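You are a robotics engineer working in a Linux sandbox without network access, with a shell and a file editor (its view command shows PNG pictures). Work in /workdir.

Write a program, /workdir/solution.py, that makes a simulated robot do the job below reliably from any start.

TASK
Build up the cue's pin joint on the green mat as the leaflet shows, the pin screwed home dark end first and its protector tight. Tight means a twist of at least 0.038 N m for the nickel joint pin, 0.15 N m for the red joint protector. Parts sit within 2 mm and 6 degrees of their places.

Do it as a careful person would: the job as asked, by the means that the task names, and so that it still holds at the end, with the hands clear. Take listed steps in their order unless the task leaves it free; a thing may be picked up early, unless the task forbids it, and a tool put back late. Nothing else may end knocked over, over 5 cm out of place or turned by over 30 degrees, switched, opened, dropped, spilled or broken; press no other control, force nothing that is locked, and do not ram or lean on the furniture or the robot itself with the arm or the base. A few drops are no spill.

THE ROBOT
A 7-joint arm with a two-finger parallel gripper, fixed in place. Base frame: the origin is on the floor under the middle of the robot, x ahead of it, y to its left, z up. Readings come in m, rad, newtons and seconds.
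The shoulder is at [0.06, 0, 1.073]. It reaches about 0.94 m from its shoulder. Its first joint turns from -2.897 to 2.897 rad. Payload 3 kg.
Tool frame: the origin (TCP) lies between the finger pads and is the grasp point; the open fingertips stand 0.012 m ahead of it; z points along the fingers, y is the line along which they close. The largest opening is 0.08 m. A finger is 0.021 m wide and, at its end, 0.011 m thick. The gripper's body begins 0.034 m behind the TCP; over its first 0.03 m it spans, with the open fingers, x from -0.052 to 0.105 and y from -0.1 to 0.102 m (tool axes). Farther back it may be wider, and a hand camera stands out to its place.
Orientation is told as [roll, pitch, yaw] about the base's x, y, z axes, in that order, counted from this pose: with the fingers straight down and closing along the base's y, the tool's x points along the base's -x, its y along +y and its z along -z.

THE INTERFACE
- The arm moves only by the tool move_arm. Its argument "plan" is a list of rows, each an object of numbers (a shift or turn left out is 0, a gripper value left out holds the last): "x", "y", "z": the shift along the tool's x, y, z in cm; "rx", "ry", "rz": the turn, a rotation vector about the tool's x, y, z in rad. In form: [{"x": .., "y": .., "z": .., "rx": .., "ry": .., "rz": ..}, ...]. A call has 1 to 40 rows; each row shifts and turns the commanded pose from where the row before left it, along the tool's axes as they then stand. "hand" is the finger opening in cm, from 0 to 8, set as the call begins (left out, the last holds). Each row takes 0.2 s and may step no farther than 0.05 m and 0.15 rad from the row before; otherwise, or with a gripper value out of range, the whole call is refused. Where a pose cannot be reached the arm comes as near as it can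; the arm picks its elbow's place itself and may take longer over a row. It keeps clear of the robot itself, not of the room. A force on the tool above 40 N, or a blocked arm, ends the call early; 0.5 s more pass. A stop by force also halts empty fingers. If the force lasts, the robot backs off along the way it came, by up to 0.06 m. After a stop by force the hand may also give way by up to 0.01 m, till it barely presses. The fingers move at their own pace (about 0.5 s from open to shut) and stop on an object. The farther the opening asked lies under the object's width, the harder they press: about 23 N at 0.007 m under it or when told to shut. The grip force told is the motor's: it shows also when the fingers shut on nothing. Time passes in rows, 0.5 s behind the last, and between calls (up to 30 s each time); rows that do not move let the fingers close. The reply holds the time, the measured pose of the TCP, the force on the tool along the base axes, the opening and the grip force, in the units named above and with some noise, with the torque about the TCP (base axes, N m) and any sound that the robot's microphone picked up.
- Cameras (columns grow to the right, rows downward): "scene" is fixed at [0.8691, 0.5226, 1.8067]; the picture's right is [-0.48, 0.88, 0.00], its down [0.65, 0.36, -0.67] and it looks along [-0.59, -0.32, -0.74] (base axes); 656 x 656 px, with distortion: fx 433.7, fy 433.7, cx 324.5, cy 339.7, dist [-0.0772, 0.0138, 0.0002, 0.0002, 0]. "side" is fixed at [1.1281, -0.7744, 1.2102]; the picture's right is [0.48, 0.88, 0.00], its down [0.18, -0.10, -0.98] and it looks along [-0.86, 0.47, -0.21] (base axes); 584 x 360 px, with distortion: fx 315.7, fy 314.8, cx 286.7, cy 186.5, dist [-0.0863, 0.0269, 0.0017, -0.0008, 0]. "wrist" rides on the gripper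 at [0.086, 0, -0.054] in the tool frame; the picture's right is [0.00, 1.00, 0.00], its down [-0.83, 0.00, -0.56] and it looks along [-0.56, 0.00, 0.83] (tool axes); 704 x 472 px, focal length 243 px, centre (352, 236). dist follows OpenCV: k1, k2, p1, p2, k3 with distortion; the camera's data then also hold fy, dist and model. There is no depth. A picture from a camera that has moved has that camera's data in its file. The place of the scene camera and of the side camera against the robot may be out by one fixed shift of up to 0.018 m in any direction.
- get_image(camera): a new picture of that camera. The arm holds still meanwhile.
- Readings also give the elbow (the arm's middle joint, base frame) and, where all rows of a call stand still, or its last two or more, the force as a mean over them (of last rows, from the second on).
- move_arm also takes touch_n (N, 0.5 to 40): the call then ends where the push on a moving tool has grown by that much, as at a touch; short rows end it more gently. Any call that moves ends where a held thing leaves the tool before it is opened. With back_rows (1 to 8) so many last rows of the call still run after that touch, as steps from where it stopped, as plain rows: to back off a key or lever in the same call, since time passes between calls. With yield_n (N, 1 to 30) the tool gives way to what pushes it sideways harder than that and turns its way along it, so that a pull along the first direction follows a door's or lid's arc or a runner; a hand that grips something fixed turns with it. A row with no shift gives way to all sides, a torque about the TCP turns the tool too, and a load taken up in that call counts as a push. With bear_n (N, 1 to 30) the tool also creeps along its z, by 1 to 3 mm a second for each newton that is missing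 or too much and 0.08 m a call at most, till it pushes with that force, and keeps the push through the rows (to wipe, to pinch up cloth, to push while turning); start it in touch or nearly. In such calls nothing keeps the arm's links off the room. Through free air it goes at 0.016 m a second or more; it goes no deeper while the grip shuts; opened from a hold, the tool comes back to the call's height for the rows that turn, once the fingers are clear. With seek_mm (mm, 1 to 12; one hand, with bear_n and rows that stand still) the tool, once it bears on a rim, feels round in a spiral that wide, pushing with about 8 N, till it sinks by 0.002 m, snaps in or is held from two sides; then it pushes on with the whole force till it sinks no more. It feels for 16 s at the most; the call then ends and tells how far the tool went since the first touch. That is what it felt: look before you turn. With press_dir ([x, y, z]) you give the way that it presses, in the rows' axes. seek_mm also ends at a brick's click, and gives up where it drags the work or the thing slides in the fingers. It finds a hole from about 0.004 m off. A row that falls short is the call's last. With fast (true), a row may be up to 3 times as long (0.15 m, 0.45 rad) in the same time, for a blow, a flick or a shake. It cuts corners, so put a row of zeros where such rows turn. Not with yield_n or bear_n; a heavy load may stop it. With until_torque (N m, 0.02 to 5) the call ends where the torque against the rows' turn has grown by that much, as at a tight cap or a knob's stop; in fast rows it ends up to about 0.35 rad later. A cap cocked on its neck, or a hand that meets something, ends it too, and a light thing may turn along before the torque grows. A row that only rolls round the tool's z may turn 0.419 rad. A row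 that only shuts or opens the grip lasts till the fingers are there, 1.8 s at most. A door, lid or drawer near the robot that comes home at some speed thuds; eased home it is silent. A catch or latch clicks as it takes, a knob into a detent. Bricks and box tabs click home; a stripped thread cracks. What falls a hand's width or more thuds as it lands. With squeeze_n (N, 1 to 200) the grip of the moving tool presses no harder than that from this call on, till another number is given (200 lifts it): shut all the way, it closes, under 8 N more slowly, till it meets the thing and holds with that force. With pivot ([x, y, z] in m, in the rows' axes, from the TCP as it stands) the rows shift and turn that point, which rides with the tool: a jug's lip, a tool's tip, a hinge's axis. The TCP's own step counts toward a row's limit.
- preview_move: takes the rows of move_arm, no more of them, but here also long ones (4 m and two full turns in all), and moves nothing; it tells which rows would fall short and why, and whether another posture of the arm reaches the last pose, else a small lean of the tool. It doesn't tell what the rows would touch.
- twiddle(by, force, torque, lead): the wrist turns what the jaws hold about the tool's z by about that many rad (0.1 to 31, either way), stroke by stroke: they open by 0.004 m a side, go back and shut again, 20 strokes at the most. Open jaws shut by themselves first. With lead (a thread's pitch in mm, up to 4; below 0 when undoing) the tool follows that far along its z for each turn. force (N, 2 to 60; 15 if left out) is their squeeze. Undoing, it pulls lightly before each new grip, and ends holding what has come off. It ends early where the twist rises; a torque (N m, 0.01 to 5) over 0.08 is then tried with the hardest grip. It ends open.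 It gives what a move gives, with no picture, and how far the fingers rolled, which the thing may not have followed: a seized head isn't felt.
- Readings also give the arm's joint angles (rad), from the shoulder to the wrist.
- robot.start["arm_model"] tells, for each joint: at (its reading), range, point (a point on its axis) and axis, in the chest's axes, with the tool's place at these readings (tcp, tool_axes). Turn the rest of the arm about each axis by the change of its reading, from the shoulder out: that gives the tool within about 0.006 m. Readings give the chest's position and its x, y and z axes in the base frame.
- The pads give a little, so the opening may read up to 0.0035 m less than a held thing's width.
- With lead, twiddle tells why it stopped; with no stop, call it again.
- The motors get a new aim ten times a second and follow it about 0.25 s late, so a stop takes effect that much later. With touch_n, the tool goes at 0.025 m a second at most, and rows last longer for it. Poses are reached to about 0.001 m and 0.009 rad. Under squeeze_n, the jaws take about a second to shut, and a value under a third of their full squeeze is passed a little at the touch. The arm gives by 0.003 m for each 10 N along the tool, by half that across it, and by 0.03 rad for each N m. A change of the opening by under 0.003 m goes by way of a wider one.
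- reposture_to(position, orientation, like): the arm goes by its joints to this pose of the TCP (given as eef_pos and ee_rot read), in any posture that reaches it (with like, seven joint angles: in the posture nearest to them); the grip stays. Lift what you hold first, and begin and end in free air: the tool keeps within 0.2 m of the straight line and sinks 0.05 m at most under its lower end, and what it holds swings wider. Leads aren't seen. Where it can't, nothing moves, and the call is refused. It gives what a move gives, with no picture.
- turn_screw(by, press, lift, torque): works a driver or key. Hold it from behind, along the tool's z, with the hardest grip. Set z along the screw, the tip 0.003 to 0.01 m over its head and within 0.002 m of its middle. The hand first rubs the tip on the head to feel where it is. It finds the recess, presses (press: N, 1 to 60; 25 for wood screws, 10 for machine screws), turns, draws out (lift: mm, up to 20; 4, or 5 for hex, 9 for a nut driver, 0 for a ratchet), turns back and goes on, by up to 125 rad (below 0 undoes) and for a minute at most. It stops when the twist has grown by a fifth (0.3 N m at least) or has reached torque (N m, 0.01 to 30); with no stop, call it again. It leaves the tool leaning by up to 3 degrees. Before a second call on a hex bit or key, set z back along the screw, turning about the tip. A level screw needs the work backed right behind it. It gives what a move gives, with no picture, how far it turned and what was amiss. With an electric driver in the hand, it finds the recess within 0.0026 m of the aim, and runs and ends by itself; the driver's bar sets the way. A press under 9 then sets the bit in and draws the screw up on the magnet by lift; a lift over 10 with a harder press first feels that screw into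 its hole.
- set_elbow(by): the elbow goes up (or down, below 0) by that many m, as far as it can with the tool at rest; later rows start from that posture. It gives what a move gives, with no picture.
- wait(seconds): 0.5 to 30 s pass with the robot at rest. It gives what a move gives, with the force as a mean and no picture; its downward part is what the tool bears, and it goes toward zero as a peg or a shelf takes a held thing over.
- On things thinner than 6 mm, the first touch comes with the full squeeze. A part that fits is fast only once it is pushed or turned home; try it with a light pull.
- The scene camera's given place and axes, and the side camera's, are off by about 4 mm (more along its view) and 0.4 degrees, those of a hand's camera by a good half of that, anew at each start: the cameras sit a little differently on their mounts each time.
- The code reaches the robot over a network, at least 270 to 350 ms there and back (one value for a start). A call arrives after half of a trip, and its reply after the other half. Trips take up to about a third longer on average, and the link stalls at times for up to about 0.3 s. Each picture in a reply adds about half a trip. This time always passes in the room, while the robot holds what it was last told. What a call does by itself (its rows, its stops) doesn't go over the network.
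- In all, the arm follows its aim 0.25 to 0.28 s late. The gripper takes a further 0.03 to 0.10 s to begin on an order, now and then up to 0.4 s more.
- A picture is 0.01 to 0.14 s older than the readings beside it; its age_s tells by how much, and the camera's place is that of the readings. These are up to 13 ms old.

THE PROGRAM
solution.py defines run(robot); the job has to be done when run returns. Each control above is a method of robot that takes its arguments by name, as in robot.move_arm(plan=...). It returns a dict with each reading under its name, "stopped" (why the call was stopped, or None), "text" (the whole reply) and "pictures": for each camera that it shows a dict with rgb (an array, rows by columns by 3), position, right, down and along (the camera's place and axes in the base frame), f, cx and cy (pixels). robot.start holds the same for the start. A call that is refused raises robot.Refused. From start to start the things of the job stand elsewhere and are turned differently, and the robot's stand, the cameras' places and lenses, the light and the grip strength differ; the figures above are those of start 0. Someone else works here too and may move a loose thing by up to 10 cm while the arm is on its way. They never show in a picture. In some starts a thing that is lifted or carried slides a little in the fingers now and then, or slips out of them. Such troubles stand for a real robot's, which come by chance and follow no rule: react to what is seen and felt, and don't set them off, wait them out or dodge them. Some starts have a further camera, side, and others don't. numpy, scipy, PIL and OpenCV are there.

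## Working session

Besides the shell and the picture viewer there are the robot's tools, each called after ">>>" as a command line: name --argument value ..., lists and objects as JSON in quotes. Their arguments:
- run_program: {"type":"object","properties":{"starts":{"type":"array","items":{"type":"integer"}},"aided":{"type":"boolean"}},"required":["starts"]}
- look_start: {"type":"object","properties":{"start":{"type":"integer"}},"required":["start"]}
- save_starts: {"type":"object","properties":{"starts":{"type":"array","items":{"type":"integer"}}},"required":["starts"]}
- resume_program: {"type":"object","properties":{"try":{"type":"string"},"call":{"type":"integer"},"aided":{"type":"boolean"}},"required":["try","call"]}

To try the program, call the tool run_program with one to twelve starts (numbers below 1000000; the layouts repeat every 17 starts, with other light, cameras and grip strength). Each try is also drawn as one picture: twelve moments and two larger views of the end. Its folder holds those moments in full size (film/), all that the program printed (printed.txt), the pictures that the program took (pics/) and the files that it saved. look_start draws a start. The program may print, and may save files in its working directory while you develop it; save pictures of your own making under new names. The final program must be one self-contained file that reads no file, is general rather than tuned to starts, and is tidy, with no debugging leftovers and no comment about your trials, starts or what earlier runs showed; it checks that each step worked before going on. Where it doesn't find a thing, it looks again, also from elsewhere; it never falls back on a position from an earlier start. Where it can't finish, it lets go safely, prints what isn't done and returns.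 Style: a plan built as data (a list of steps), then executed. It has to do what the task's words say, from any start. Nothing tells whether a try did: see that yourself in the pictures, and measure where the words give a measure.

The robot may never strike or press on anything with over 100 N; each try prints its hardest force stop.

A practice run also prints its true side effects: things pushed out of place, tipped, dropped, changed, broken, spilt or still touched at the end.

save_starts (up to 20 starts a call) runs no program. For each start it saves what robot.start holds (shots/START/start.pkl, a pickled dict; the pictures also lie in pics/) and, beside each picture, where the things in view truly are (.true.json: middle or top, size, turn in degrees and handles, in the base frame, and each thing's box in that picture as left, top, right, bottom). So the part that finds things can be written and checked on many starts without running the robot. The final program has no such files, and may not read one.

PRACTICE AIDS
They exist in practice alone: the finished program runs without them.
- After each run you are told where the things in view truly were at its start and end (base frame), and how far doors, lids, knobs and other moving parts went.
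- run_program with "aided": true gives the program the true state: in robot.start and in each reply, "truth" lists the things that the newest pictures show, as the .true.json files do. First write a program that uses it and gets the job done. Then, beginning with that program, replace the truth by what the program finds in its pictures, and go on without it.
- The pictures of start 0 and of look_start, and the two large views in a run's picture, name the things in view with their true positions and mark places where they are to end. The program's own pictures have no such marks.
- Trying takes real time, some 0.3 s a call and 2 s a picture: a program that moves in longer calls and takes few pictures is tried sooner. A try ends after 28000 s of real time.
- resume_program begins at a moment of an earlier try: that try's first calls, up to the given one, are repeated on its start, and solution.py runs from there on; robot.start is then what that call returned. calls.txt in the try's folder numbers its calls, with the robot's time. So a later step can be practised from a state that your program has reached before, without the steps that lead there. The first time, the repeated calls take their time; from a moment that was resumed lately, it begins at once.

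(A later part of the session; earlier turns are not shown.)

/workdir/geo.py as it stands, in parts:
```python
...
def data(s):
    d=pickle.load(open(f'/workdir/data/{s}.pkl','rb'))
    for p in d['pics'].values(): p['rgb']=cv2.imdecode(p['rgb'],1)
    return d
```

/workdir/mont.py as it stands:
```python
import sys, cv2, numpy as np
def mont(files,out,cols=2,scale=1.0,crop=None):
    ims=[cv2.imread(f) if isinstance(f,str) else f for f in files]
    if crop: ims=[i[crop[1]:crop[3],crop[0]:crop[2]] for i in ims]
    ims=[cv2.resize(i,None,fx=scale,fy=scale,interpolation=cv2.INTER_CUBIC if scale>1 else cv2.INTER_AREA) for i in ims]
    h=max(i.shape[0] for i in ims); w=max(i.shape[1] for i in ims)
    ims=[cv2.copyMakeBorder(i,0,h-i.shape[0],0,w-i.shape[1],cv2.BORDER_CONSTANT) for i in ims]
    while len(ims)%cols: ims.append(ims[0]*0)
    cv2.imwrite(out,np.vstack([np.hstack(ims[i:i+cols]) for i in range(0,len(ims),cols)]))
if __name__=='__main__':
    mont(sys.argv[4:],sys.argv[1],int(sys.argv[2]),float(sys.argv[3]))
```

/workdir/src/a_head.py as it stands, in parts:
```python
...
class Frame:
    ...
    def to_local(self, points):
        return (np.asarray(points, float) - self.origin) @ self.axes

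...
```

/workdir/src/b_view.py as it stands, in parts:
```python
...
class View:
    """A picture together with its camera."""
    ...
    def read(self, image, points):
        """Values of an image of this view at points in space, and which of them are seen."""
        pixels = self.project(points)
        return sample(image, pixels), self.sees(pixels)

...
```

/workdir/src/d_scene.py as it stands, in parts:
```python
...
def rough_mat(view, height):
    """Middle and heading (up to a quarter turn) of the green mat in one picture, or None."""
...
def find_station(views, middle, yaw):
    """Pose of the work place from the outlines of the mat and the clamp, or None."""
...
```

```bash
cd /workdir; ls; for f in src/*.py; do echo "#### $f"; cat $f; done
```

```text
data
dev.py
dev_collect.py
geo.py
lib0.py
mont.py
mount.pkl
pics
poses.pkl
runs
shots
solution.py
src
start0
v
#### src/a_head.py
"""Build the cue's pin joint on the green mat.

The hand camera is calibrated against the mat's outline, the parts are found by
fitting their shapes to the edges in several pictures, and each is then put on
the cue by touch, in the leaflet's order.
"""
from dataclasses import dataclass, replace

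import cv2
import numpy as np
from scipy.optimize import least_squares
from scipy.spatial.transform import Rotation

MM = 0.001
UP = np.array([0.0, 0.0, 1.0])
FINGERS_DOWN = np.diag([-1.0, 1.0, -1.0])


class Trouble(Exception):
    """A step went wrong in a way that another attempt may mend."""


class GiveUp(Exception):
    """The job cannot be carried on."""


# --------------------------------------------------------------------------
# Geometry
# --------------------------------------------------------------------------

def unit(v):
    v = np.asarray(v, float)
    return v / np.maximum(np.linalg.norm(v, axis=-1, keepdims=True), 1e-12)


def turn(rotvec):
    return Rotation.from_rotvec(rotvec).as_matrix()


def heading(angle):
    return np.array([np.cos(angle), np.sin(angle), 0.0])


def wrap(angle):
    return (angle + np.pi) % (2 * np.pi) - np.pi


def tilt_of(axis):
    """Angle between an axis, taken either way round, and the vertical."""
    return float(np.arccos(min(1.0, abs(axis[2]))))


def across(axis):
    """Two unit vectors square to each axis and to one another."""
    helper = np.where(np.abs(axis[..., 2:]) < 0.9, UP, [1.0, 0.0, 0.0])
    first = unit(np.cross(helper, axis))
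    return first, np.cross(axis, first)


def hand_axes(yaw, lean=0.0):
    """Tool axes with the camera looking toward yaw and the fingers leaning that way."""
    return turn(yaw * UP) @ FINGERS_DOWN @ turn([0.0, -lean, 0.0])


@dataclass
class Frame:
    """A place and three axes (the columns of axes)."""
    origin: np.ndarray
    axes: np.ndarray

    def to_world(self, points):
        return np.asarray(points, float) @ self.axes.T + self.origin

    def to_local(self, points):
        return (np.asarray(points, float) - self.origin) @ self.axes

    def compose(self, inner):
        return Frame(self.to_world(inner.origin), self.axes @ inner.axes)

    def inverse(self):
        return Frame(-self.origin @ self.axes, self.axes.T)

    def shifted(self, by):
        return Frame(self.origin + by, self.axes)

    @property
    def yaw(self):
        return float(np.arctan2(-self.axes[0, 1], self.axes[1, 1]))


def level_frame(origin, yaw):
    return Frame(np.asarray(origin, float), turn(yaw * UP))


#### src/b_view.py
# --------------------------------------------------------------------------
# Pictures
# --------------------------------------------------------------------------

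def sample(image, pixels, method=cv2.INTER_LINEAR):
    """Values of an image at an array of (column, row) positions."""
    flat = np.asarray(pixels, np.float32).reshape(-1, 2)
    count = len(flat)
    flat = np.pad(flat, ((0, 512 - count % 512), (0, 0))).reshape(-1, 512, 2)
    values = cv2.remap(image, flat, None, method, borderMode=cv2.BORDER_REPLICATE)
    values = values.reshape(-1, *image.shape[2:])[:count]
    return values.reshape(np.shape(pixels)[:-1] + image.shape[2:])


def tones(rgb):
    """Logarithmic brightness and two colour differences, which shade leaves alone."""
    r, g, b = np.moveaxis(np.log(rgb + 14.0), -1, 0)
    return np.stack([(r + g + b) / 3, r - g, g - b], -1).astype(np.float32)


class View:
    """A picture together with its camera."""

    def __init__(self, picture):
        self.rgb = cv2.GaussianBlur(np.asarray(picture["rgb"], np.float32)[..., :3], (0, 0), 0.55)
        self.tone = tones(self.rgb)
        axes = np.column_stack([picture["right"], picture["down"], picture["along"]])
        self.camera = Frame(np.array(picture["position"], float), Rotation.from_matrix(axes).as_matrix())
        self.focal = np.array([picture["f"], picture.get("fy") or picture["f"]])
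        self.centre = np.array([picture["cx"], picture["cy"]]) - 0.5
        self.distortion = picture.get("dist")
        self.clear = np.zeros(self.rgb.shape[:2], np.uint8)
        self.clear[3:-3, 3:-3] = 1
        self.likeness = {}
        self.green = np.clip((-self.tone[..., 1] - 0.15) / 0.15, 0, 1) * (self.tone[..., 2] > 0.08)

    def balance(self, mat_tone):
        """Take the mat's tone as the origin of all tones."""
        self.tone = self.tone - np.float32(mat_tone)
        self.likeness = {}

    def like(self, shape):
        """Image of how well each pixel's tone suits a shape, 0 to 1."""
        if shape not in self.likeness:
            off = (self.tone - np.float32(shape.tone)) / np.float32(shape.spread)
            self.likeness[shape] = np.exp(-0.5 * np.einsum("ijk,ijk->ij", off, off))
        return self.likeness[shape]

    def pixels(self, local):
        """Picture positions of points given in the camera's axes."""
        flat = local[..., :2] / np.maximum(local[..., 2:], 1e-3)
        if self.distortion is not None:
            k1, k2, _, _, k3 = self.distortion
            r2 = np.minimum(np.sum(flat * flat, -1, keepdims=True), 2.0)
            flat = flat * (1 + r2 * (k1 + r2 * (k2 + r2 * k3)))
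        return np.clip(flat * self.focal + self.centre, -9999, 9999)

    def project(self, points):
        return self.pixels(self.camera.to_local(points))

    def hide(self, corners):
        """Mark what lies behind a convex body as not seen."""
        hull = cv2.convexHull(np.round(self.project(corners)).astype(np.int32))
        cv2.fillConvexPoly(self.clear, hull, 0)
        cv2.polylines(self.clear, [hull], True, 0, 3)

    def sees(self, pixels):
        return sample(self.clear, pixels, cv2.INTER_NEAREST) > 0

    def read(self, image, points):
        """Values of an image of this view at points in space, and which of them are seen."""
        pixels = self.project(points)
        return sample(image, pixels), self.sees(pixels)

    def edge_support(self, edges, reach):
        """How much of the edges shows as a change of tone, and their length, in pixels."""
        points, steps = edges
        pixels = self.project(points)
        along = self.project(points + 0.1 * steps) - pixels
        length = np.sqrt(np.sum(along * along, -1)) + 1e-9
        offset = along[..., ::-1] * [reach, -reach] / length[..., None]
        jump = (sample(self.tone, pixels + offset, cv2.INTER_CUBIC)
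                - sample(self.tone, pixels - offset, cv2.INTER_CUBIC))
        jump = np.sqrt(np.sum(jump * jump, -1))
        length = 10 * length * self.sees(pixels)
        return np.sum(length * jump / (jump + 0.35), -1), np.sum(length, -1)


def edge_score(views, edges_for, reach):
    """Share, 0 to 1, of a shape's edges that the views bear out."""
    shown, length = np.sum([view.edge_support(edges_for(view), reach) for view in views], 0)
    return shown / (length + 5.0)


def contrast(views, image_of, region_for):
    """Mean of an image at the inner points of a region less that at the outer ones, where seen."""
    sums = 0.0
    for view in views:
        readings = [view.read(image_of(view), points) for points in region_for(view)]
        sums = sums + np.array([[(value * seen).mean(-1), seen.mean(-1)] for value, seen in readings])
    (inside, inside_seen), (outside, outside_seen) = sums
    return inside / (inside_seen + 0.3) - outside / (outside_seen + 0.01)


def search(score, start, spread, rounds=8, count=120):
    """Climb a score by drawing guesses ever closer about the best ones."""
    random = np.random.default_rng(0)
    spread = np.asarray(spread, float)
    mean, shape = np.zeros(len(spread)), np.eye(len(spread))
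    for _ in range(rounds):
        draws = mean + random.standard_normal((count, len(spread))) @ np.linalg.cholesky(shape).T
        draws[0] = mean
        best = draws[np.argsort(-score(start + draws * spread))[:count // 8]]
        shape = 0.8 * (best - mean).T @ (best - mean) / len(best) + 0.1 * shape
        mean = best.mean(0)
    found = start + mean * spread
    return found, float(score(found[None])[0])


def fit_edges(views, edges_at, start, spread):
    """Parameters at which edges_at(parameters, view) best meets the views, and the score."""
    found, spread = np.asarray(start, float), np.asarray(spread, float)
    for reach, share in ((2.0, 1.0), (0.8, 0.3)):
        found, score = search(lambda guesses: edge_score(views, lambda view: edges_at(guesses, view), reach),
                              found, spread * share)
    return found, score


def straight_edges(segments, spacing):
    """Points along line segments, each with the step that it stands for."""
    points, steps = [], []
    for start, end in np.asarray(segments, float):
        count = max(2, int(np.linalg.norm(end - start) / spacing))
        points.append(start + np.outer((np.arange(count) + 0.5) / count, end - start))
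        steps.append(np.tile((end - start) / count, (count, 1)))
    return np.concatenate(points), np.concatenate(steps)


def placed(points, poses):
    """Points of a level thing at each of several poses (x, y, z, yaw)."""
    return points @ turn(poses[:, 3:4] * UP).transpose(0, 2, 1) + poses[:, None, :3]


def placed_edges(edges, poses):
    return placed(edges[0], poses), placed(edges[1], poses * [0, 0, 0, 1])


#### src/c_shapes.py
# --------------------------------------------------------------------------
# Round things
# --------------------------------------------------------------------------

@dataclass(frozen=True)
class Shape:
    """A tube, or a rod where the bore is 0, with its tone against the mat's and the spread of it."""
    name: str
    radius: float
    bore: float
    length: float
    tone: tuple = ()
    spread: tuple = ()


BLACK = Shape("black joint ring", 11.2 * MM, 8.4 * MM, 4 * MM, (-0.3, 0.48, -0.24), (0.45, 0.12, 0.08))
PURPLE = Shape("purple stitch ring", 11.3 * MM, 8.3 * MM, 6 * MM, (0.2, 0.69, -0.34), (0.7, 0.10, 0.07))
BRASS = Shape("brass joint ring", 11.3 * MM, 8.3 * MM, 4 * MM, (0.5, 0.57, -0.03), (0.7, 0.06, 0.09))
COLLAR = Shape("cream joint collar", 11.4 * MM, 8.1 * MM, 16 * MM, (0.65, 0.55, -0.22), (0.45, 0.06, 0.06))
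PIN = Shape("nickel joint pin", 4.5 * MM, 0.0, 76 * MM, (0.2, 0.55, -0.22), (0.7, 0.08, 0.08))
PROTECTOR = Shape("red joint protector", 10.9 * MM, 0.0, 46 * MM, (-0.4, 1.35, -0.12), (0.9, 0.25, 0.2))
TENON = Shape("tenon", 7.8 * MM, 4.8 * MM, 30 * MM)
WOOD = Shape("wood", 0.0, 0.0, 0.0, (0.4, 0.73, 0.0), (0.5, 0.08, 0.09))


@dataclass
class Thing:
    """A shape somewhere. Where its ends differ, the axis points to the one that goes on top."""
    shape: Shape
    centre: np.ndarray
    axis: np.ndarray
    score: float = 0.0

    @property
    def foot(self):
        return self.centre - self.axis * self.shape.length / 2

    def out_of(self, frame):
        return replace(self, centre=frame.to_world(self.centre), axis=frame.axes @ self.axis)

    def within(self, frame):
        return self.out_of(frame.inverse())

    def skin(self, spacing=4 * MM):
        """Points on the outer wall."""
        radius, length = self.shape.radius, self.shape.length
        angles = np.linspace(0, 2 * np.pi, int(2 * np.pi * radius / spacing) + 1, endpoint=False)
        first, second = across(self.axis)
        rim = radius * (np.outer(np.cos(angles), first) + np.outer(np.sin(angles), second))
        levels = np.linspace(-length / 2, length / 2, int(length / spacing) + 2)
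        return (self.centre + rim + levels[:, None, None] * self.axis).reshape(-1, 3)


def facing(centres, axes, eye):
    """For each tube: its axis and its radius toward the eye, a third direction, the eye's offsets."""
    ray = eye - centres
    height = np.sum(ray * axes, -1, keepdims=True)
    toward = ray - height * axes + 1e-7
    axes = axes * np.where(height < 0, -1.0, 1.0)
    distance = np.linalg.norm(toward, axis=-1, keepdims=True)
    toward = toward / distance
    return axes[:, None], toward[:, None], np.cross(axes, toward)[:, None], np.abs(height), distance


def tube_edges(shape, centres, axes, eye):
    """Rims and outlines of tubes as seen from the eye; a hidden point gets no step."""
    up, toward, side, height, distance = facing(centres, axes, eye)
    half, count = shape.length / 2, 20
    angles = (np.arange(count) + 0.5) * 2 * np.pi / count
    cos, sin = np.cos(angles), np.sin(angles)
    outward = cos[:, None] * toward + sin[:, None] * side
    around = (cos[:, None] * side - sin[:, None] * toward) * 2 * np.pi / count
    front = cos > shape.radius / distance
    face = (height > half) & (cos > -2)
    rims = [(shape.radius, half, front | face), (shape.radius, -half, front)]
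    if shape.bore:
        slant = distance / np.maximum(height, 1e-4)
        rims += [(shape.bore, half, face), (shape.bore, -half, cos < -slant * half / shape.bore)]
    points = [centres[:, None] + level * up + radius * outward for radius, level, _ in rims]
    steps = [radius * around * seen[..., None] for radius, _, seen in rims]
    count = int(shape.length / (4 * MM)) + 1
    levels = ((np.arange(count) + 0.5) / count - 0.5)[:, None] * shape.length
    graze = np.minimum(shape.radius / distance, 1.0)[..., None]
    for way in (-1, 1):
        flank = shape.radius * (graze * toward + way * np.sqrt(1 - graze ** 2) * side)
        points.append(centres[:, None] + flank + levels * up)
        steps.append(np.repeat(up * shape.length / count, count, 1))
    return np.concatenate(points, 1), np.concatenate(steps, 1)


def tube_region(shape, centres, axes, eye):
    """Points that must show the tubes' own colour, and points just outside their outline."""
    up, toward, side, _, _ = facing(centres, axes, eye)
    angles = (np.arange(16) + 0.5) * np.pi / 8
    cos, sin = np.cos(angles)[:, None], np.sin(angles)[:, None]
    outward = cos * toward + sin * side
    half = shape.length / 2
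    scatter = np.sin(np.arange(16) * 2.4)[:, None]
    wall = (shape.radius + shape.bore) / 2
    body = wall * outward + up * (half - 1 * MM) * (scatter if half > 5 * MM else 1.0)
    halo = (shape.radius + 3 * MM) * outward - np.sign(cos) * (half + 2 * MM) * up
    if half > 5 * MM:
        halo = np.concatenate([halo, (shape.radius + 3 * MM) * np.sign(sin) * side + scatter * half * up], 1)
    return centres[:, None] + body, centres[:, None] + halo


def varied(thing, changes):
    """Centres and axes of a thing shifted (x, y, z) and tipped (two ways) by each change."""
    first, second = across(thing.axis)
    axes = thing.axis + changes[:, 3:4] * first + changes[:, 4:5] * second
    return thing.centre + changes[:, :3], unit(axes)


#### src/d_scene.py
# --------------------------------------------------------------------------
# The work place. Its frame lies on the bench under the cue, y away from the robot.
# --------------------------------------------------------------------------

@dataclass(frozen=True)
class Block:
    """A box that stands on the bench, about its frame's y offset."""
    half_x: float
    half_y: float
    height: float
    y: float = 0.0

    def edges(self, spacing, grown=0.0):
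        """The outline of the top."""
        x, y = self.half_x + grown, self.half_y + grown
        corners = np.array([(-x, -y, 0), (x, -y, 0), (x, y, 0), (-x, y, 0)]) + (0, self.y, self.height)
        return straight_edges(np.stack([corners, np.roll(corners, 1, 0)], 1), spacing)

    def bands(self, spacing, offsets):
        return np.concatenate([self.edges(spacing, offset)[0] for offset in offsets])

    def covers(self, points, margin=0.0):
        return ((np.abs(points[..., 0]) < self.half_x + margin)
                & (np.abs(points[..., 1] - self.y) < self.half_y + margin))


MAT = Block(181.6 * MM, 189.6 * MM, 0.0, -53.4 * MM)
CLAMP = Block(52.3 * MM, 30.2 * MM, 27.3 * MM)
BOARD = Block(162 * MM, 32 * MM, 10 * MM)
PEG_PLACES = np.array([-135, -81, -27, 27, 81, 135]) * MM
SHOULDER_HEIGHT = 52 * MM
CUE_HEIGHT = 82 * MM
BAND_OFFSETS = np.array([3, 9, 20]) * MM


def rough_mat(view, height):
    """Middle and heading (up to a quarter turn) of the green mat in one picture, or None."""
    step = 4 * MM
    x, y = np.meshgrid(*[np.arange(-1.2, 1.2, step)] * 2)
    green, seen = view.read(view.green, np.stack([x, y, np.full_like(x, height)], -1))
    mask = cv2.morphologyEx(((green > 0.5) & seen).astype(np.uint8), cv2.MORPH_OPEN, np.ones((2, 2)))
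    mask = cv2.morphologyEx(mask, cv2.MORPH_CLOSE, np.ones((15, 15)))
    outlines = cv2.findContours(mask, cv2.RETR_EXTERNAL, cv2.CHAIN_APPROX_SIMPLE)[0]
    for outline in sorted(outlines, key=cv2.contourArea, reverse=True):
        middle, sides, degrees = cv2.minAreaRect(outline)
        if min(sides) * step < MAT.half_x:
            continue
        scale = (MAT.half_x + MAT.half_y) / (np.mean(sides) * step)
        point = np.append(np.array(middle) * step - 1.2, height)
        point = view.camera.origin + scale * (point - view.camera.origin)
        square = max(sides) < 1.25 * min(sides) and cv2.contourArea(outline) > 0.5 * np.prod(sides)
        if square and 0.6 < scale < 1.5 and np.hypot(*point[:2]) < 1.0:
            return point, np.radians(degrees)
    return None


def find_station(views, middle, yaw):
    """Pose of the work place from the outlines of the mat and the clamp, or None."""
    green = np.concatenate([MAT.bands(0.05, -BAND_OFFSETS), CLAMP.bands(0.02, BAND_OFFSETS + 4 * MM)])
    other = np.concatenate([MAT.bands(0.05, BAND_OFFSETS), CLAMP.bands(0.02, -BAND_OFFSETS)])

    def score(poses):
        region = placed(green, poses), placed(other, poses)
        return contrast(views, lambda view: view.green, lambda view: region)

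    turns = yaw + np.arange(4) * np.pi / 2
    tries = [search(score, np.append(middle - MAT.y * heading(angle + np.pi / 2), angle), [0.02, 0.02, 0.02, 0.04])
             for angle in turns]
    pose, best = max(tries, key=lambda found: found[1])
    return refine_station(views, level_frame(pose[:3], pose[3]), 3 * MM) if best > 0.5 else None


def refine_station(views, station, spread):
    edges = [np.concatenate(both) for both in zip(MAT.edges(0.015), CLAMP.edges(0.005))]
    pose, _ = fit_edges(views, lambda poses, view: placed_edges(edges, poses),
                        np.append(station.origin, station.yaw), [spread] * 3 + [3 * spread])
    return level_frame(pose[:3], pose[3])


def mat_tone(views, station):
    points = station.to_world(MAT.bands(0.01, [-0.03, -0.06, -0.09]))
    samples = []
    for view in views:
        green, seen = view.read(view.green, points)
        samples.append(view.read(view.tone, points)[0][seen & (green > 0.9)])
    return np.median(np.concatenate(samples), 0)


def find_board(views, station):
    """Pose of the parts board, or None."""
    wood, other = BOARD.bands(0.03, -BAND_OFFSETS[:2]), BOARD.bands(0.03, BAND_OFFSETS[:2] + 3 * MM)

    def score(poses):
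        region = placed(wood, poses), placed(other, poses)
        return contrast(views[:3], lambda view: view.like(WOOD), lambda view: region)

    x, y, yaw = np.meshgrid(np.arange(-0.15, 0.151, 0.03), np.arange(-0.27, 0.1, 0.012), np.arange(-0.6, 0.61, 0.1))
    poses = np.column_stack([station.to_world(np.column_stack([x.flat, y.flat, 0 * x.ravel()])),
                             station.yaw + yaw.ravel()])
    pose, best = search(score, poses[np.argmax(score(poses))], [0.02, 0.02, 1e-6, 0.04])
    if best < 0.25:
        return None
    edges = BOARD.edges(0.008)
    pose, _ = fit_edges(views, lambda poses, view: placed_edges(edges, poses), pose, [3 * MM, 3 * MM, 1e-6, 0.01])
    return level_frame(pose[:3], pose[3])
```

```bash
cd /workdir; cat dev.py; echo ------; cat /tmp/k.py; echo -----; cat /tmp/g.py; echo -----; cat lib0.py
```

```text
import sys,glob,pickle,time; sys.path.insert(0,'/workdir')
for _f in sorted(glob.glob('/workdir/src/*.py')): exec(compile(open(_f).read(),_f,'exec'))
np.set_printoptions(precision=2,suppress=True,linewidth=200)
from geo import data
from mont import mont
NAMES={'black':'black joint ring','purple':'purple stitch ring','brass':'brass joint ring','cream':'cream joint collar','red':'red joint protector','nickel':'nickel joint pin'}
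def rot_of(rpy): return Rotation.from_euler('xyz',rpy).as_matrix()@FINGERS_DOWN
def draw(view,pts,centre=None,half=40,scale=5,colour=(0,0,255),gamma=0.8):
    px=view.project(pts); c=np.round(px.mean(0) if centre is None else view.project(centre)).astype(int)
    im=cv2.getRectSubPix((255*(np.clip(view.rgb,0,255)/255)**gamma).astype(np.uint8)[...,::-1].copy(),(2*half+1,2*half+1),(float(c[0]),float(c[1])))
    im=cv2.resize(im,None,fx=scale,fy=scale,interpolation=cv2.INTER_CUBIC)
    for p,ok in zip((px-c+half+0.5)*scale-0.5,view.sees(px)): cv2.circle(im,tuple(np.round(p*8).astype(int).tolist()),8,colour if ok else (255,0,255),-1,cv2.LINE_AA,3)
    return im
def views_of(s,dz=1.0,dx=0.0):
    d=data(s); o,ax,r=pickle.load(open('/workdir/mount.pkl','rb'))[s]; m=Frame(o,ax)
    true=Frame(o+r[:3]*MM+[dx*MM,0,dz*MM],turn(r[3]*MM*ax[:,2])@ax); V={}
    for k,p in d['pics'].items():
        v=View(p); a=v.camera.compose(m.inverse()); b=Frame(p['eef_pos'],rot_of(p['ee_rot']))
        t=Frame((a.origin+b.origin)/2,a.axes); v.camera=t.compose(true); v.tool=t; v.clear[296:,:300]=0; v.clear[296:,400:]=0; v.clear[440:]=0; V[k]=v
    Y=d['Y']-np.pi/2; c=np.array(d['truth']['blue chalk box']['centre']); c[2]=0.74
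    d['stub']=level_frame(c+turn(Y*UP)@[0.25,0.125,0],Y)
    return d,V
------
exec(open('/workdir/dev.py').read())
out={}
for s in range(17):
    d,V=views_of(s); S=d['stub']; T=d['truth']; t0=time.time()
    m=rough_mat(View(d['scene']),d['start']['eef_pos'][2]-0.3)
    st=find_station([V['over0'],V['over1']],*m); e0=np.r_[S.to_local(st.origin),wrap(st.yaw-S.yaw)]*1000; t1=time.time()
    vs=[V[k] for k in ['s1','s3','s2','s0','s4']]
    st=refine_station(vs,st,1*MM); e1=np.r_[S.to_local(st.origin),wrap(st.yaw-S.yaw)]*1000
    tone=mat_tone(vs,st)
    for v in vs: v.balance(tone)
    b=find_board(vs,st); B=level_frame(T['joint parts board']['centre'],np.radians(T['joint parts board']['yaw']))
    print(s,(S.to_local(m[0])*1000).round(),e0.round(1),e1.round(1),(np.r_[B.to_local(b.origin)[:2],wrap(b.yaw-B.yaw)]*1000).round(1),'%.1f %.1f'%(t1-t0,time.time()-t1))
    out[s]=(st.origin,st.yaw,b.origin,b.yaw,tone)
pickle.dump(out,open('stations.pkl','wb'))
-----
exec(open('/workdir/dev.py').read())
def pad_edges(w):
    w=w/2/MM; x1=8.7; z1=8.1; z2=-6.65
    seg=[]
    for s in (-1,1):
        seg+=[[(x1,s*(w+2),z1),(x1,s*(w+11),z1)],[(-x1,s*(w+2),z2),(-x1,s*(w+8),z2)],
              [(x1,s*(w+9.27),-6),(x1,s*(w+9.27),7.5)],[(x1,s*(w+14.14),-5),(x1,s*(w+14.14),7)],
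              [(8,s*(w+8.28),z2),(-8,s*(w+8.28),z2)]]
    return straight_edges(np.array(seg)*MM,1.5*MM)
res=[];out={}
for s in range(17):
    d=data(s); V={k:View(p) for k,p in d['pics'].items()}
    M=[Frame(p['eef_pos'],rot_of(p['ee_rot'])).inverse().compose(V[k].camera) for k,p in d['pics'].items()]
    m=Frame(np.mean([f.origin for f in M],0),Rotation.from_matrix([f.axes for f in M]).mean().as_matrix())
    sd=np.std([f.origin for f in M],0)*1000
    given={k:v.camera for k,v in V.items()}
    for v in V.values(): v.camera=m
    P,S=pad_edges(0.08)
    def at(g,v):
        R=turn(g[:,3:4]*m.axes[:,2]); return (P-m.origin-g[:,None,:3])@R+m.origin,S@R
    xs=[]
    for ks in (['over0','over1','s0','s4'],['s1','s2','s3','stub1']):
        x,sc=fit_edges([V[k] for k in ks],at,np.zeros(4),np.array([2.5,2.5,2.5,4])*MM); xs.append(x*1000)
    res.append(np.mean(xs,0))
    print(s,'given',m.origin*1000,sd,'fit',xs[0],xs[1],'%.2f'%sc,'true',m.origin*1000+res[-1][:3])
    out[s]=(m,res[-1])
print(np.mean(res,0),np.std(res,0)); pickle.dump({s:(m.origin,m.axes,r) for s,(m,r) in out.items()},open('/tmp/mount.pkl','wb'))
-----
import numpy as np, cv2, pickle
from scipy.spatial.transform import Rotation as Rot
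R0=np.diag([-1.,1.,-1.])
def rot_of(rpy): return Rot.from_euler('xyz',rpy).as_matrix()@R0
def down(yaw): return rot_of([0,0,yaw])
LOG=open('log.txt','w')
def log(*a,**k): print(*a,**k,file=LOG,flush=True)
def short(r):
    t=r['text'].split('\n')
    extra=[x[:200].replace('the force on the tool changed by as much as was asked; the commanded pose now lies on the row\'s line, as far along as the tool got','TOUCH') for x in t if not x.startswith(('joint','elbow','chest','stops so','time_s','eef_pos','ee_rot','ft_force','mean force','torque:','grip_width','grasp_force'))]
    f=lambda v,k=1:' '.join('%.1f'%(x*k) for x in v)
    return 't%.0f p %s r %s F %s M %s w %.1f g %.0f '%(r['time_s'],f(r['eef_pos'],1000),' '.join('%.3f'%x for x in r['ee_rot']),f(r.get('mean force',r['ft_force'])),' '.join('%.2f'%x for x in r['torque']),r['grip_width']*1000,r['grasp_force'])+' | '.join(extra)
class Arm:
    def __init__(s,robot):
        s.r=robot; s.last=robot.start if 'eef_pos' in robot.start else robot.wait(seconds=0.5); s.sync()
    def sync(s): s.p=np.array(s.last['eef_pos']); s.R=rot_of(s.last['ee_rot'])
    def rows(s,p,R,step=0.045,ang=0.14):
        rv=Rot.from_matrix(s.R.T@R).as_rotvec(); d=np.array(p)-s.p
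        n=max(1,int(np.ceil(max(np.linalg.norm(d)/step,np.linalg.norm(rv)/ang))))
        out=[]; Rk=s.R
        for k in range(n):
            l=Rk.T@d/n*100
            out.append(dict(x=l[0],y=l[1],z=l[2],rx=rv[0]/n,ry=rv[1]/n,rz=rv[2]/n))
            Rk=Rk@Rot.from_rotvec(rv/n).as_matrix()
        return [{k:float(v) for k,v in r.items()} for r in out]
    def call(s,name,**kw):
        s.last=getattr(s.r,name)(**kw); log(name.replace('move_arm',''),*['%s=%s'%(k,v) for k,v in kw.items() if k!='plan'],'->',short(s.last)); return s.last
    def go(s,p,R=None,step=0.045,still=0,**kw):
        R=s.R if R is None else R
        log('go',np.round(np.array(p)*1000,1),end=' ')
        s.call('move_arm',plan=s.rows(p,R,step)+[{}]*still,**kw)
        s.p=np.array(p,float); s.R=R
        if s.last['stopped']: s.sync()
        return s.last
    def hand(s,w,n=1,**kw): return s.call('move_arm',plan=[{}]*n,hand=w,**kw)
    def fine(s,p,R,n=2):
        for k in range(n):
            m=np.array(s.last['eef_pos']); Rm=rot_of(s.last['ee_rot'])
            s.go(s.p+np.array(p)-m, R@Rm.T@s.R, still=2)
    def pic(s,*names):
        r=s.r.get_image(camera='wrist'); s.truth={t['name']:t for t in r.get('truth',[])}
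        for t in r.get('truth',[]):
            if any(n in t['name'] for n in names): log('     T',t['name'],t['centre'],t['yaw'],t['tilt'])
        return r
CAM=np.array([0.086,0,-0.054])
def tilt(yaw,t):
    return down(yaw)@Rot.from_rotvec([0,-t,0]).as_matrix()
def cam_at(a,c,R):
    a.go(np.array(c)-R@CAM,R,still=2); return a.pic()
```

```bash
cd /workdir; cat > /tmp/r.py <<'EOF'
exec(open('/workdir/dev.py').read())
ims=[]
for s in [2,5,6,8]:
    d=data(s); view=View(d['scene']); height=d['start']['eef_pos'][2]-0.3
    step = 4 * MM
    x, y = np.meshgrid(*[np.arange(-1.2, 1.2, step)] * 2)
    green, seen = view.read(view.green, np.stack([x, y, np.full_like(x, height)], -1))
    mask = cv2.morphologyEx(((green > 0.5) & seen).astype(np.uint8), cv2.MORPH_OPEN, np.ones((2, 2)))
    mask2 = cv2.morphologyEx(mask, cv2.MORPH_CLOSE, np.ones((15, 15)))
    print(s,height,rough_mat(view,height))
    ims+= [cv2.resize(d['scene']['rgb'][...,::-1],(400,400)), cv2.resize(np.dstack([mask*255,mask2*128,mask*255]),(400,400))]
mont(ims,'/workdir/v/m.png',4,1)
EOF
python /tmp/r.py
```

```text
2 0.7706999999999999 None
5 0.79 (array([0.4 , 0.61, 0.7 ]), np.float64(-0.0))
6 0.7233 (array([0.47, 0.32, 0.83]), np.float64(0.7717002609096529))
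8 0.7738 (array([0.32, 0.68, 0.7 ]), np.float64(1.5707963267948966))
```

View /workdir/v/m.png

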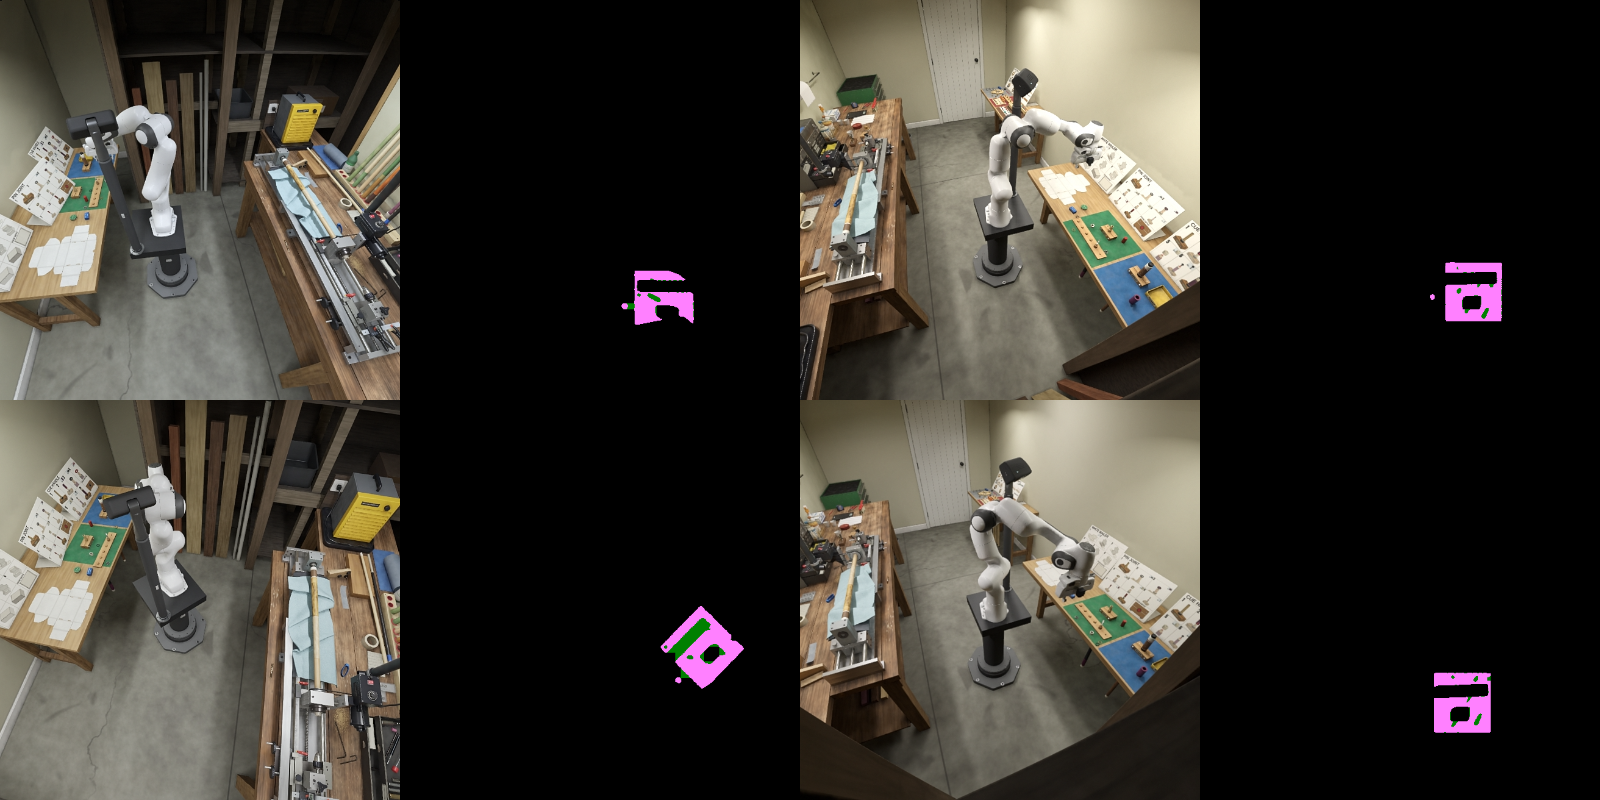

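```bash
cd /workdir; python - <<'EOF'
import re
p='/workdir/src/d_scene.py'; t=open(p).read()
t=t.replace('''    mask = cv2.morphologyEx(mask, cv2.MORPH_CLOSE, np.ones((15, 15)))
''','''    _, labels, stats, _ = cv2.connectedComponentsWithStats(mask)
    mask[stats[labels, cv2.CC_STAT_AREA] * step ** 2 < 0.004] = 0
    mask = cv2.morphologyEx(mask, cv2.MORPH_CLOSE, np.ones((21, 21)))
''').replace("max(sides) < 1.25 * min(sides)","max(sides) < 1.5 * min(sides)")
open(p,'w').write(t)
p='/tmp/k.py'; t=open(p).read()
t=t.replace("""    st=find_station(""","""    m0=m; m=rough_mat(V['over0'],m[0][2])
    st=find_station(""").replace("print(s,(S.to_local(m[0])*1000).round(),","print(s,(S.to_local(m0[0])*1000).round(),(S.to_local(m[0])*1000).round(),")
open(p,'w').write(t)
EOF
python /tmp/k.py
```

```text
0 [ -5. -46. -36.] [  6. -48.  -5.] [ 0.2  1.2 -0.5  0.9] [-0.5  0.5 -0.4  1. ] [-0.4  0.3  1.7] 0.8 1.0
1 [ -3. -28. -29.] [  4. -45.  -7.] [ 0.5  2.3 -1.5 -2.8] [ 0.   0.9 -0.5 -0.4] [-0.7  0.   3.7] 0.5 1.0
2 [120.  -3. -84.] [  5. -51.  -5.] [-0.4 -0.8 -0.4 -0.4] [ 0.4 -0.3 -0.5 -1.1] [ 0.2 -0.7  0.4] 0.5 0.9
3 [ -7. -16. -14.] [  7. -51.  -4.] [ 1.3 -0.9 -1.4 -0.9] [ 1.2  0.1 -0.3 -2.4] [ 0.3 -0.1 -8.5] 0.5 0.9
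4 [ 47. -35. -38.] [  6. -49.  -5.] [ 0.9  0.7 -1.2 -1.2] [ 0.7  0.3 -0.5  0.3] [0.9 0.1 0.3] 0.4 0.9
5 [  7. -38. -37.] [  6. -48.  -7.] [ 2.1  0.3 -1.1 -2.8] [ 0.4 -0.1 -0.4 -0.8] [-0.3 -0.2  8.9] 0.5 0.9
6 [ 14. -49. -46.] [  2. -46.  -5.] [-0.3  0.9 -1.   1.3] [ 0.1  0.5 -0.3  1.2] [1.1 0.2 4.3] 0.5 1.0
7 [ -3. -31. -35.] [  2. -48.  -6.] [-0.1  1.3 -1.1 -1.3] [ 0.3  0.3  0.  -2.6] [-0.2 -0.5 -4.6] 0.4 0.9
8 [-15. -18. -41.] [  4. -48.  -4.] [-1.2  0.9 -1.1  2.9] [-0.7  0.7 -0.6  1.5] [-0.1  0.1 -5.6] 0.4 0.8
9 [ 30. -51. -36.] [  4. -44.  -6.] [-1.2  1.9 -0.8  5. ] [-1.   1.4  0.4  4.9] [-1.9  1.2  1.5] 0.5 0.9
10 [ -9. -54. -33.] [  7. -49. -13.] [-0.3 -0.2 -1.2  3. ] [-0.   0.1 -0.6  2.5] [ 0.4 -0.4  3.2] 0.5 1.1
11 [  1. -38. -44.] [ 10. -57. -30.] [-0.3  1.3 -1.2  1.1] [-0.4  1.1  0.   3. ] [-0.   0.7  3.4] 0.4 0.9
12 [ -3. -36. -47.] [  5. -48.  -5.] [-0.5 -1.2 -0.5  0.2] [-0.3 -0.7 -0.5  0.4] [ 0.5 -1.4  7.4] 0.5 0.9
13 [-12. -53. -30.] [  6. -44.  -5.] [ 0.2  2.6 -0.4  1. ] [-0.3  1.5  0.1  0.4] [-0.3  0.9  0.8] 0.5 1.0
14 [ -9. -43. -39.] [  7. -47.  -5.] [ 1.6  1.2 -0.1 -1.5] [ 0.6  0.7 -0.2 -2.5] [ 0.   0.3 -0.7] 0.4 1.0
15 [ 26. -23. -26.] [  6. -48.  -4.] [ 0.6 -0.  -1.  -2.5] [ 0.5 -0.2 -0.  -1.4] [ 0.2 -0.6 -1.8] 0.5 0.9
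16 [ 82. -27. -90.] [  0. -47.  -4.] [-0.4  1.1 -1.1  2.3] [-0.5  0.4 -0.3  3. ] [-0.1 -0.3  8.7] 0.5 1.1
```

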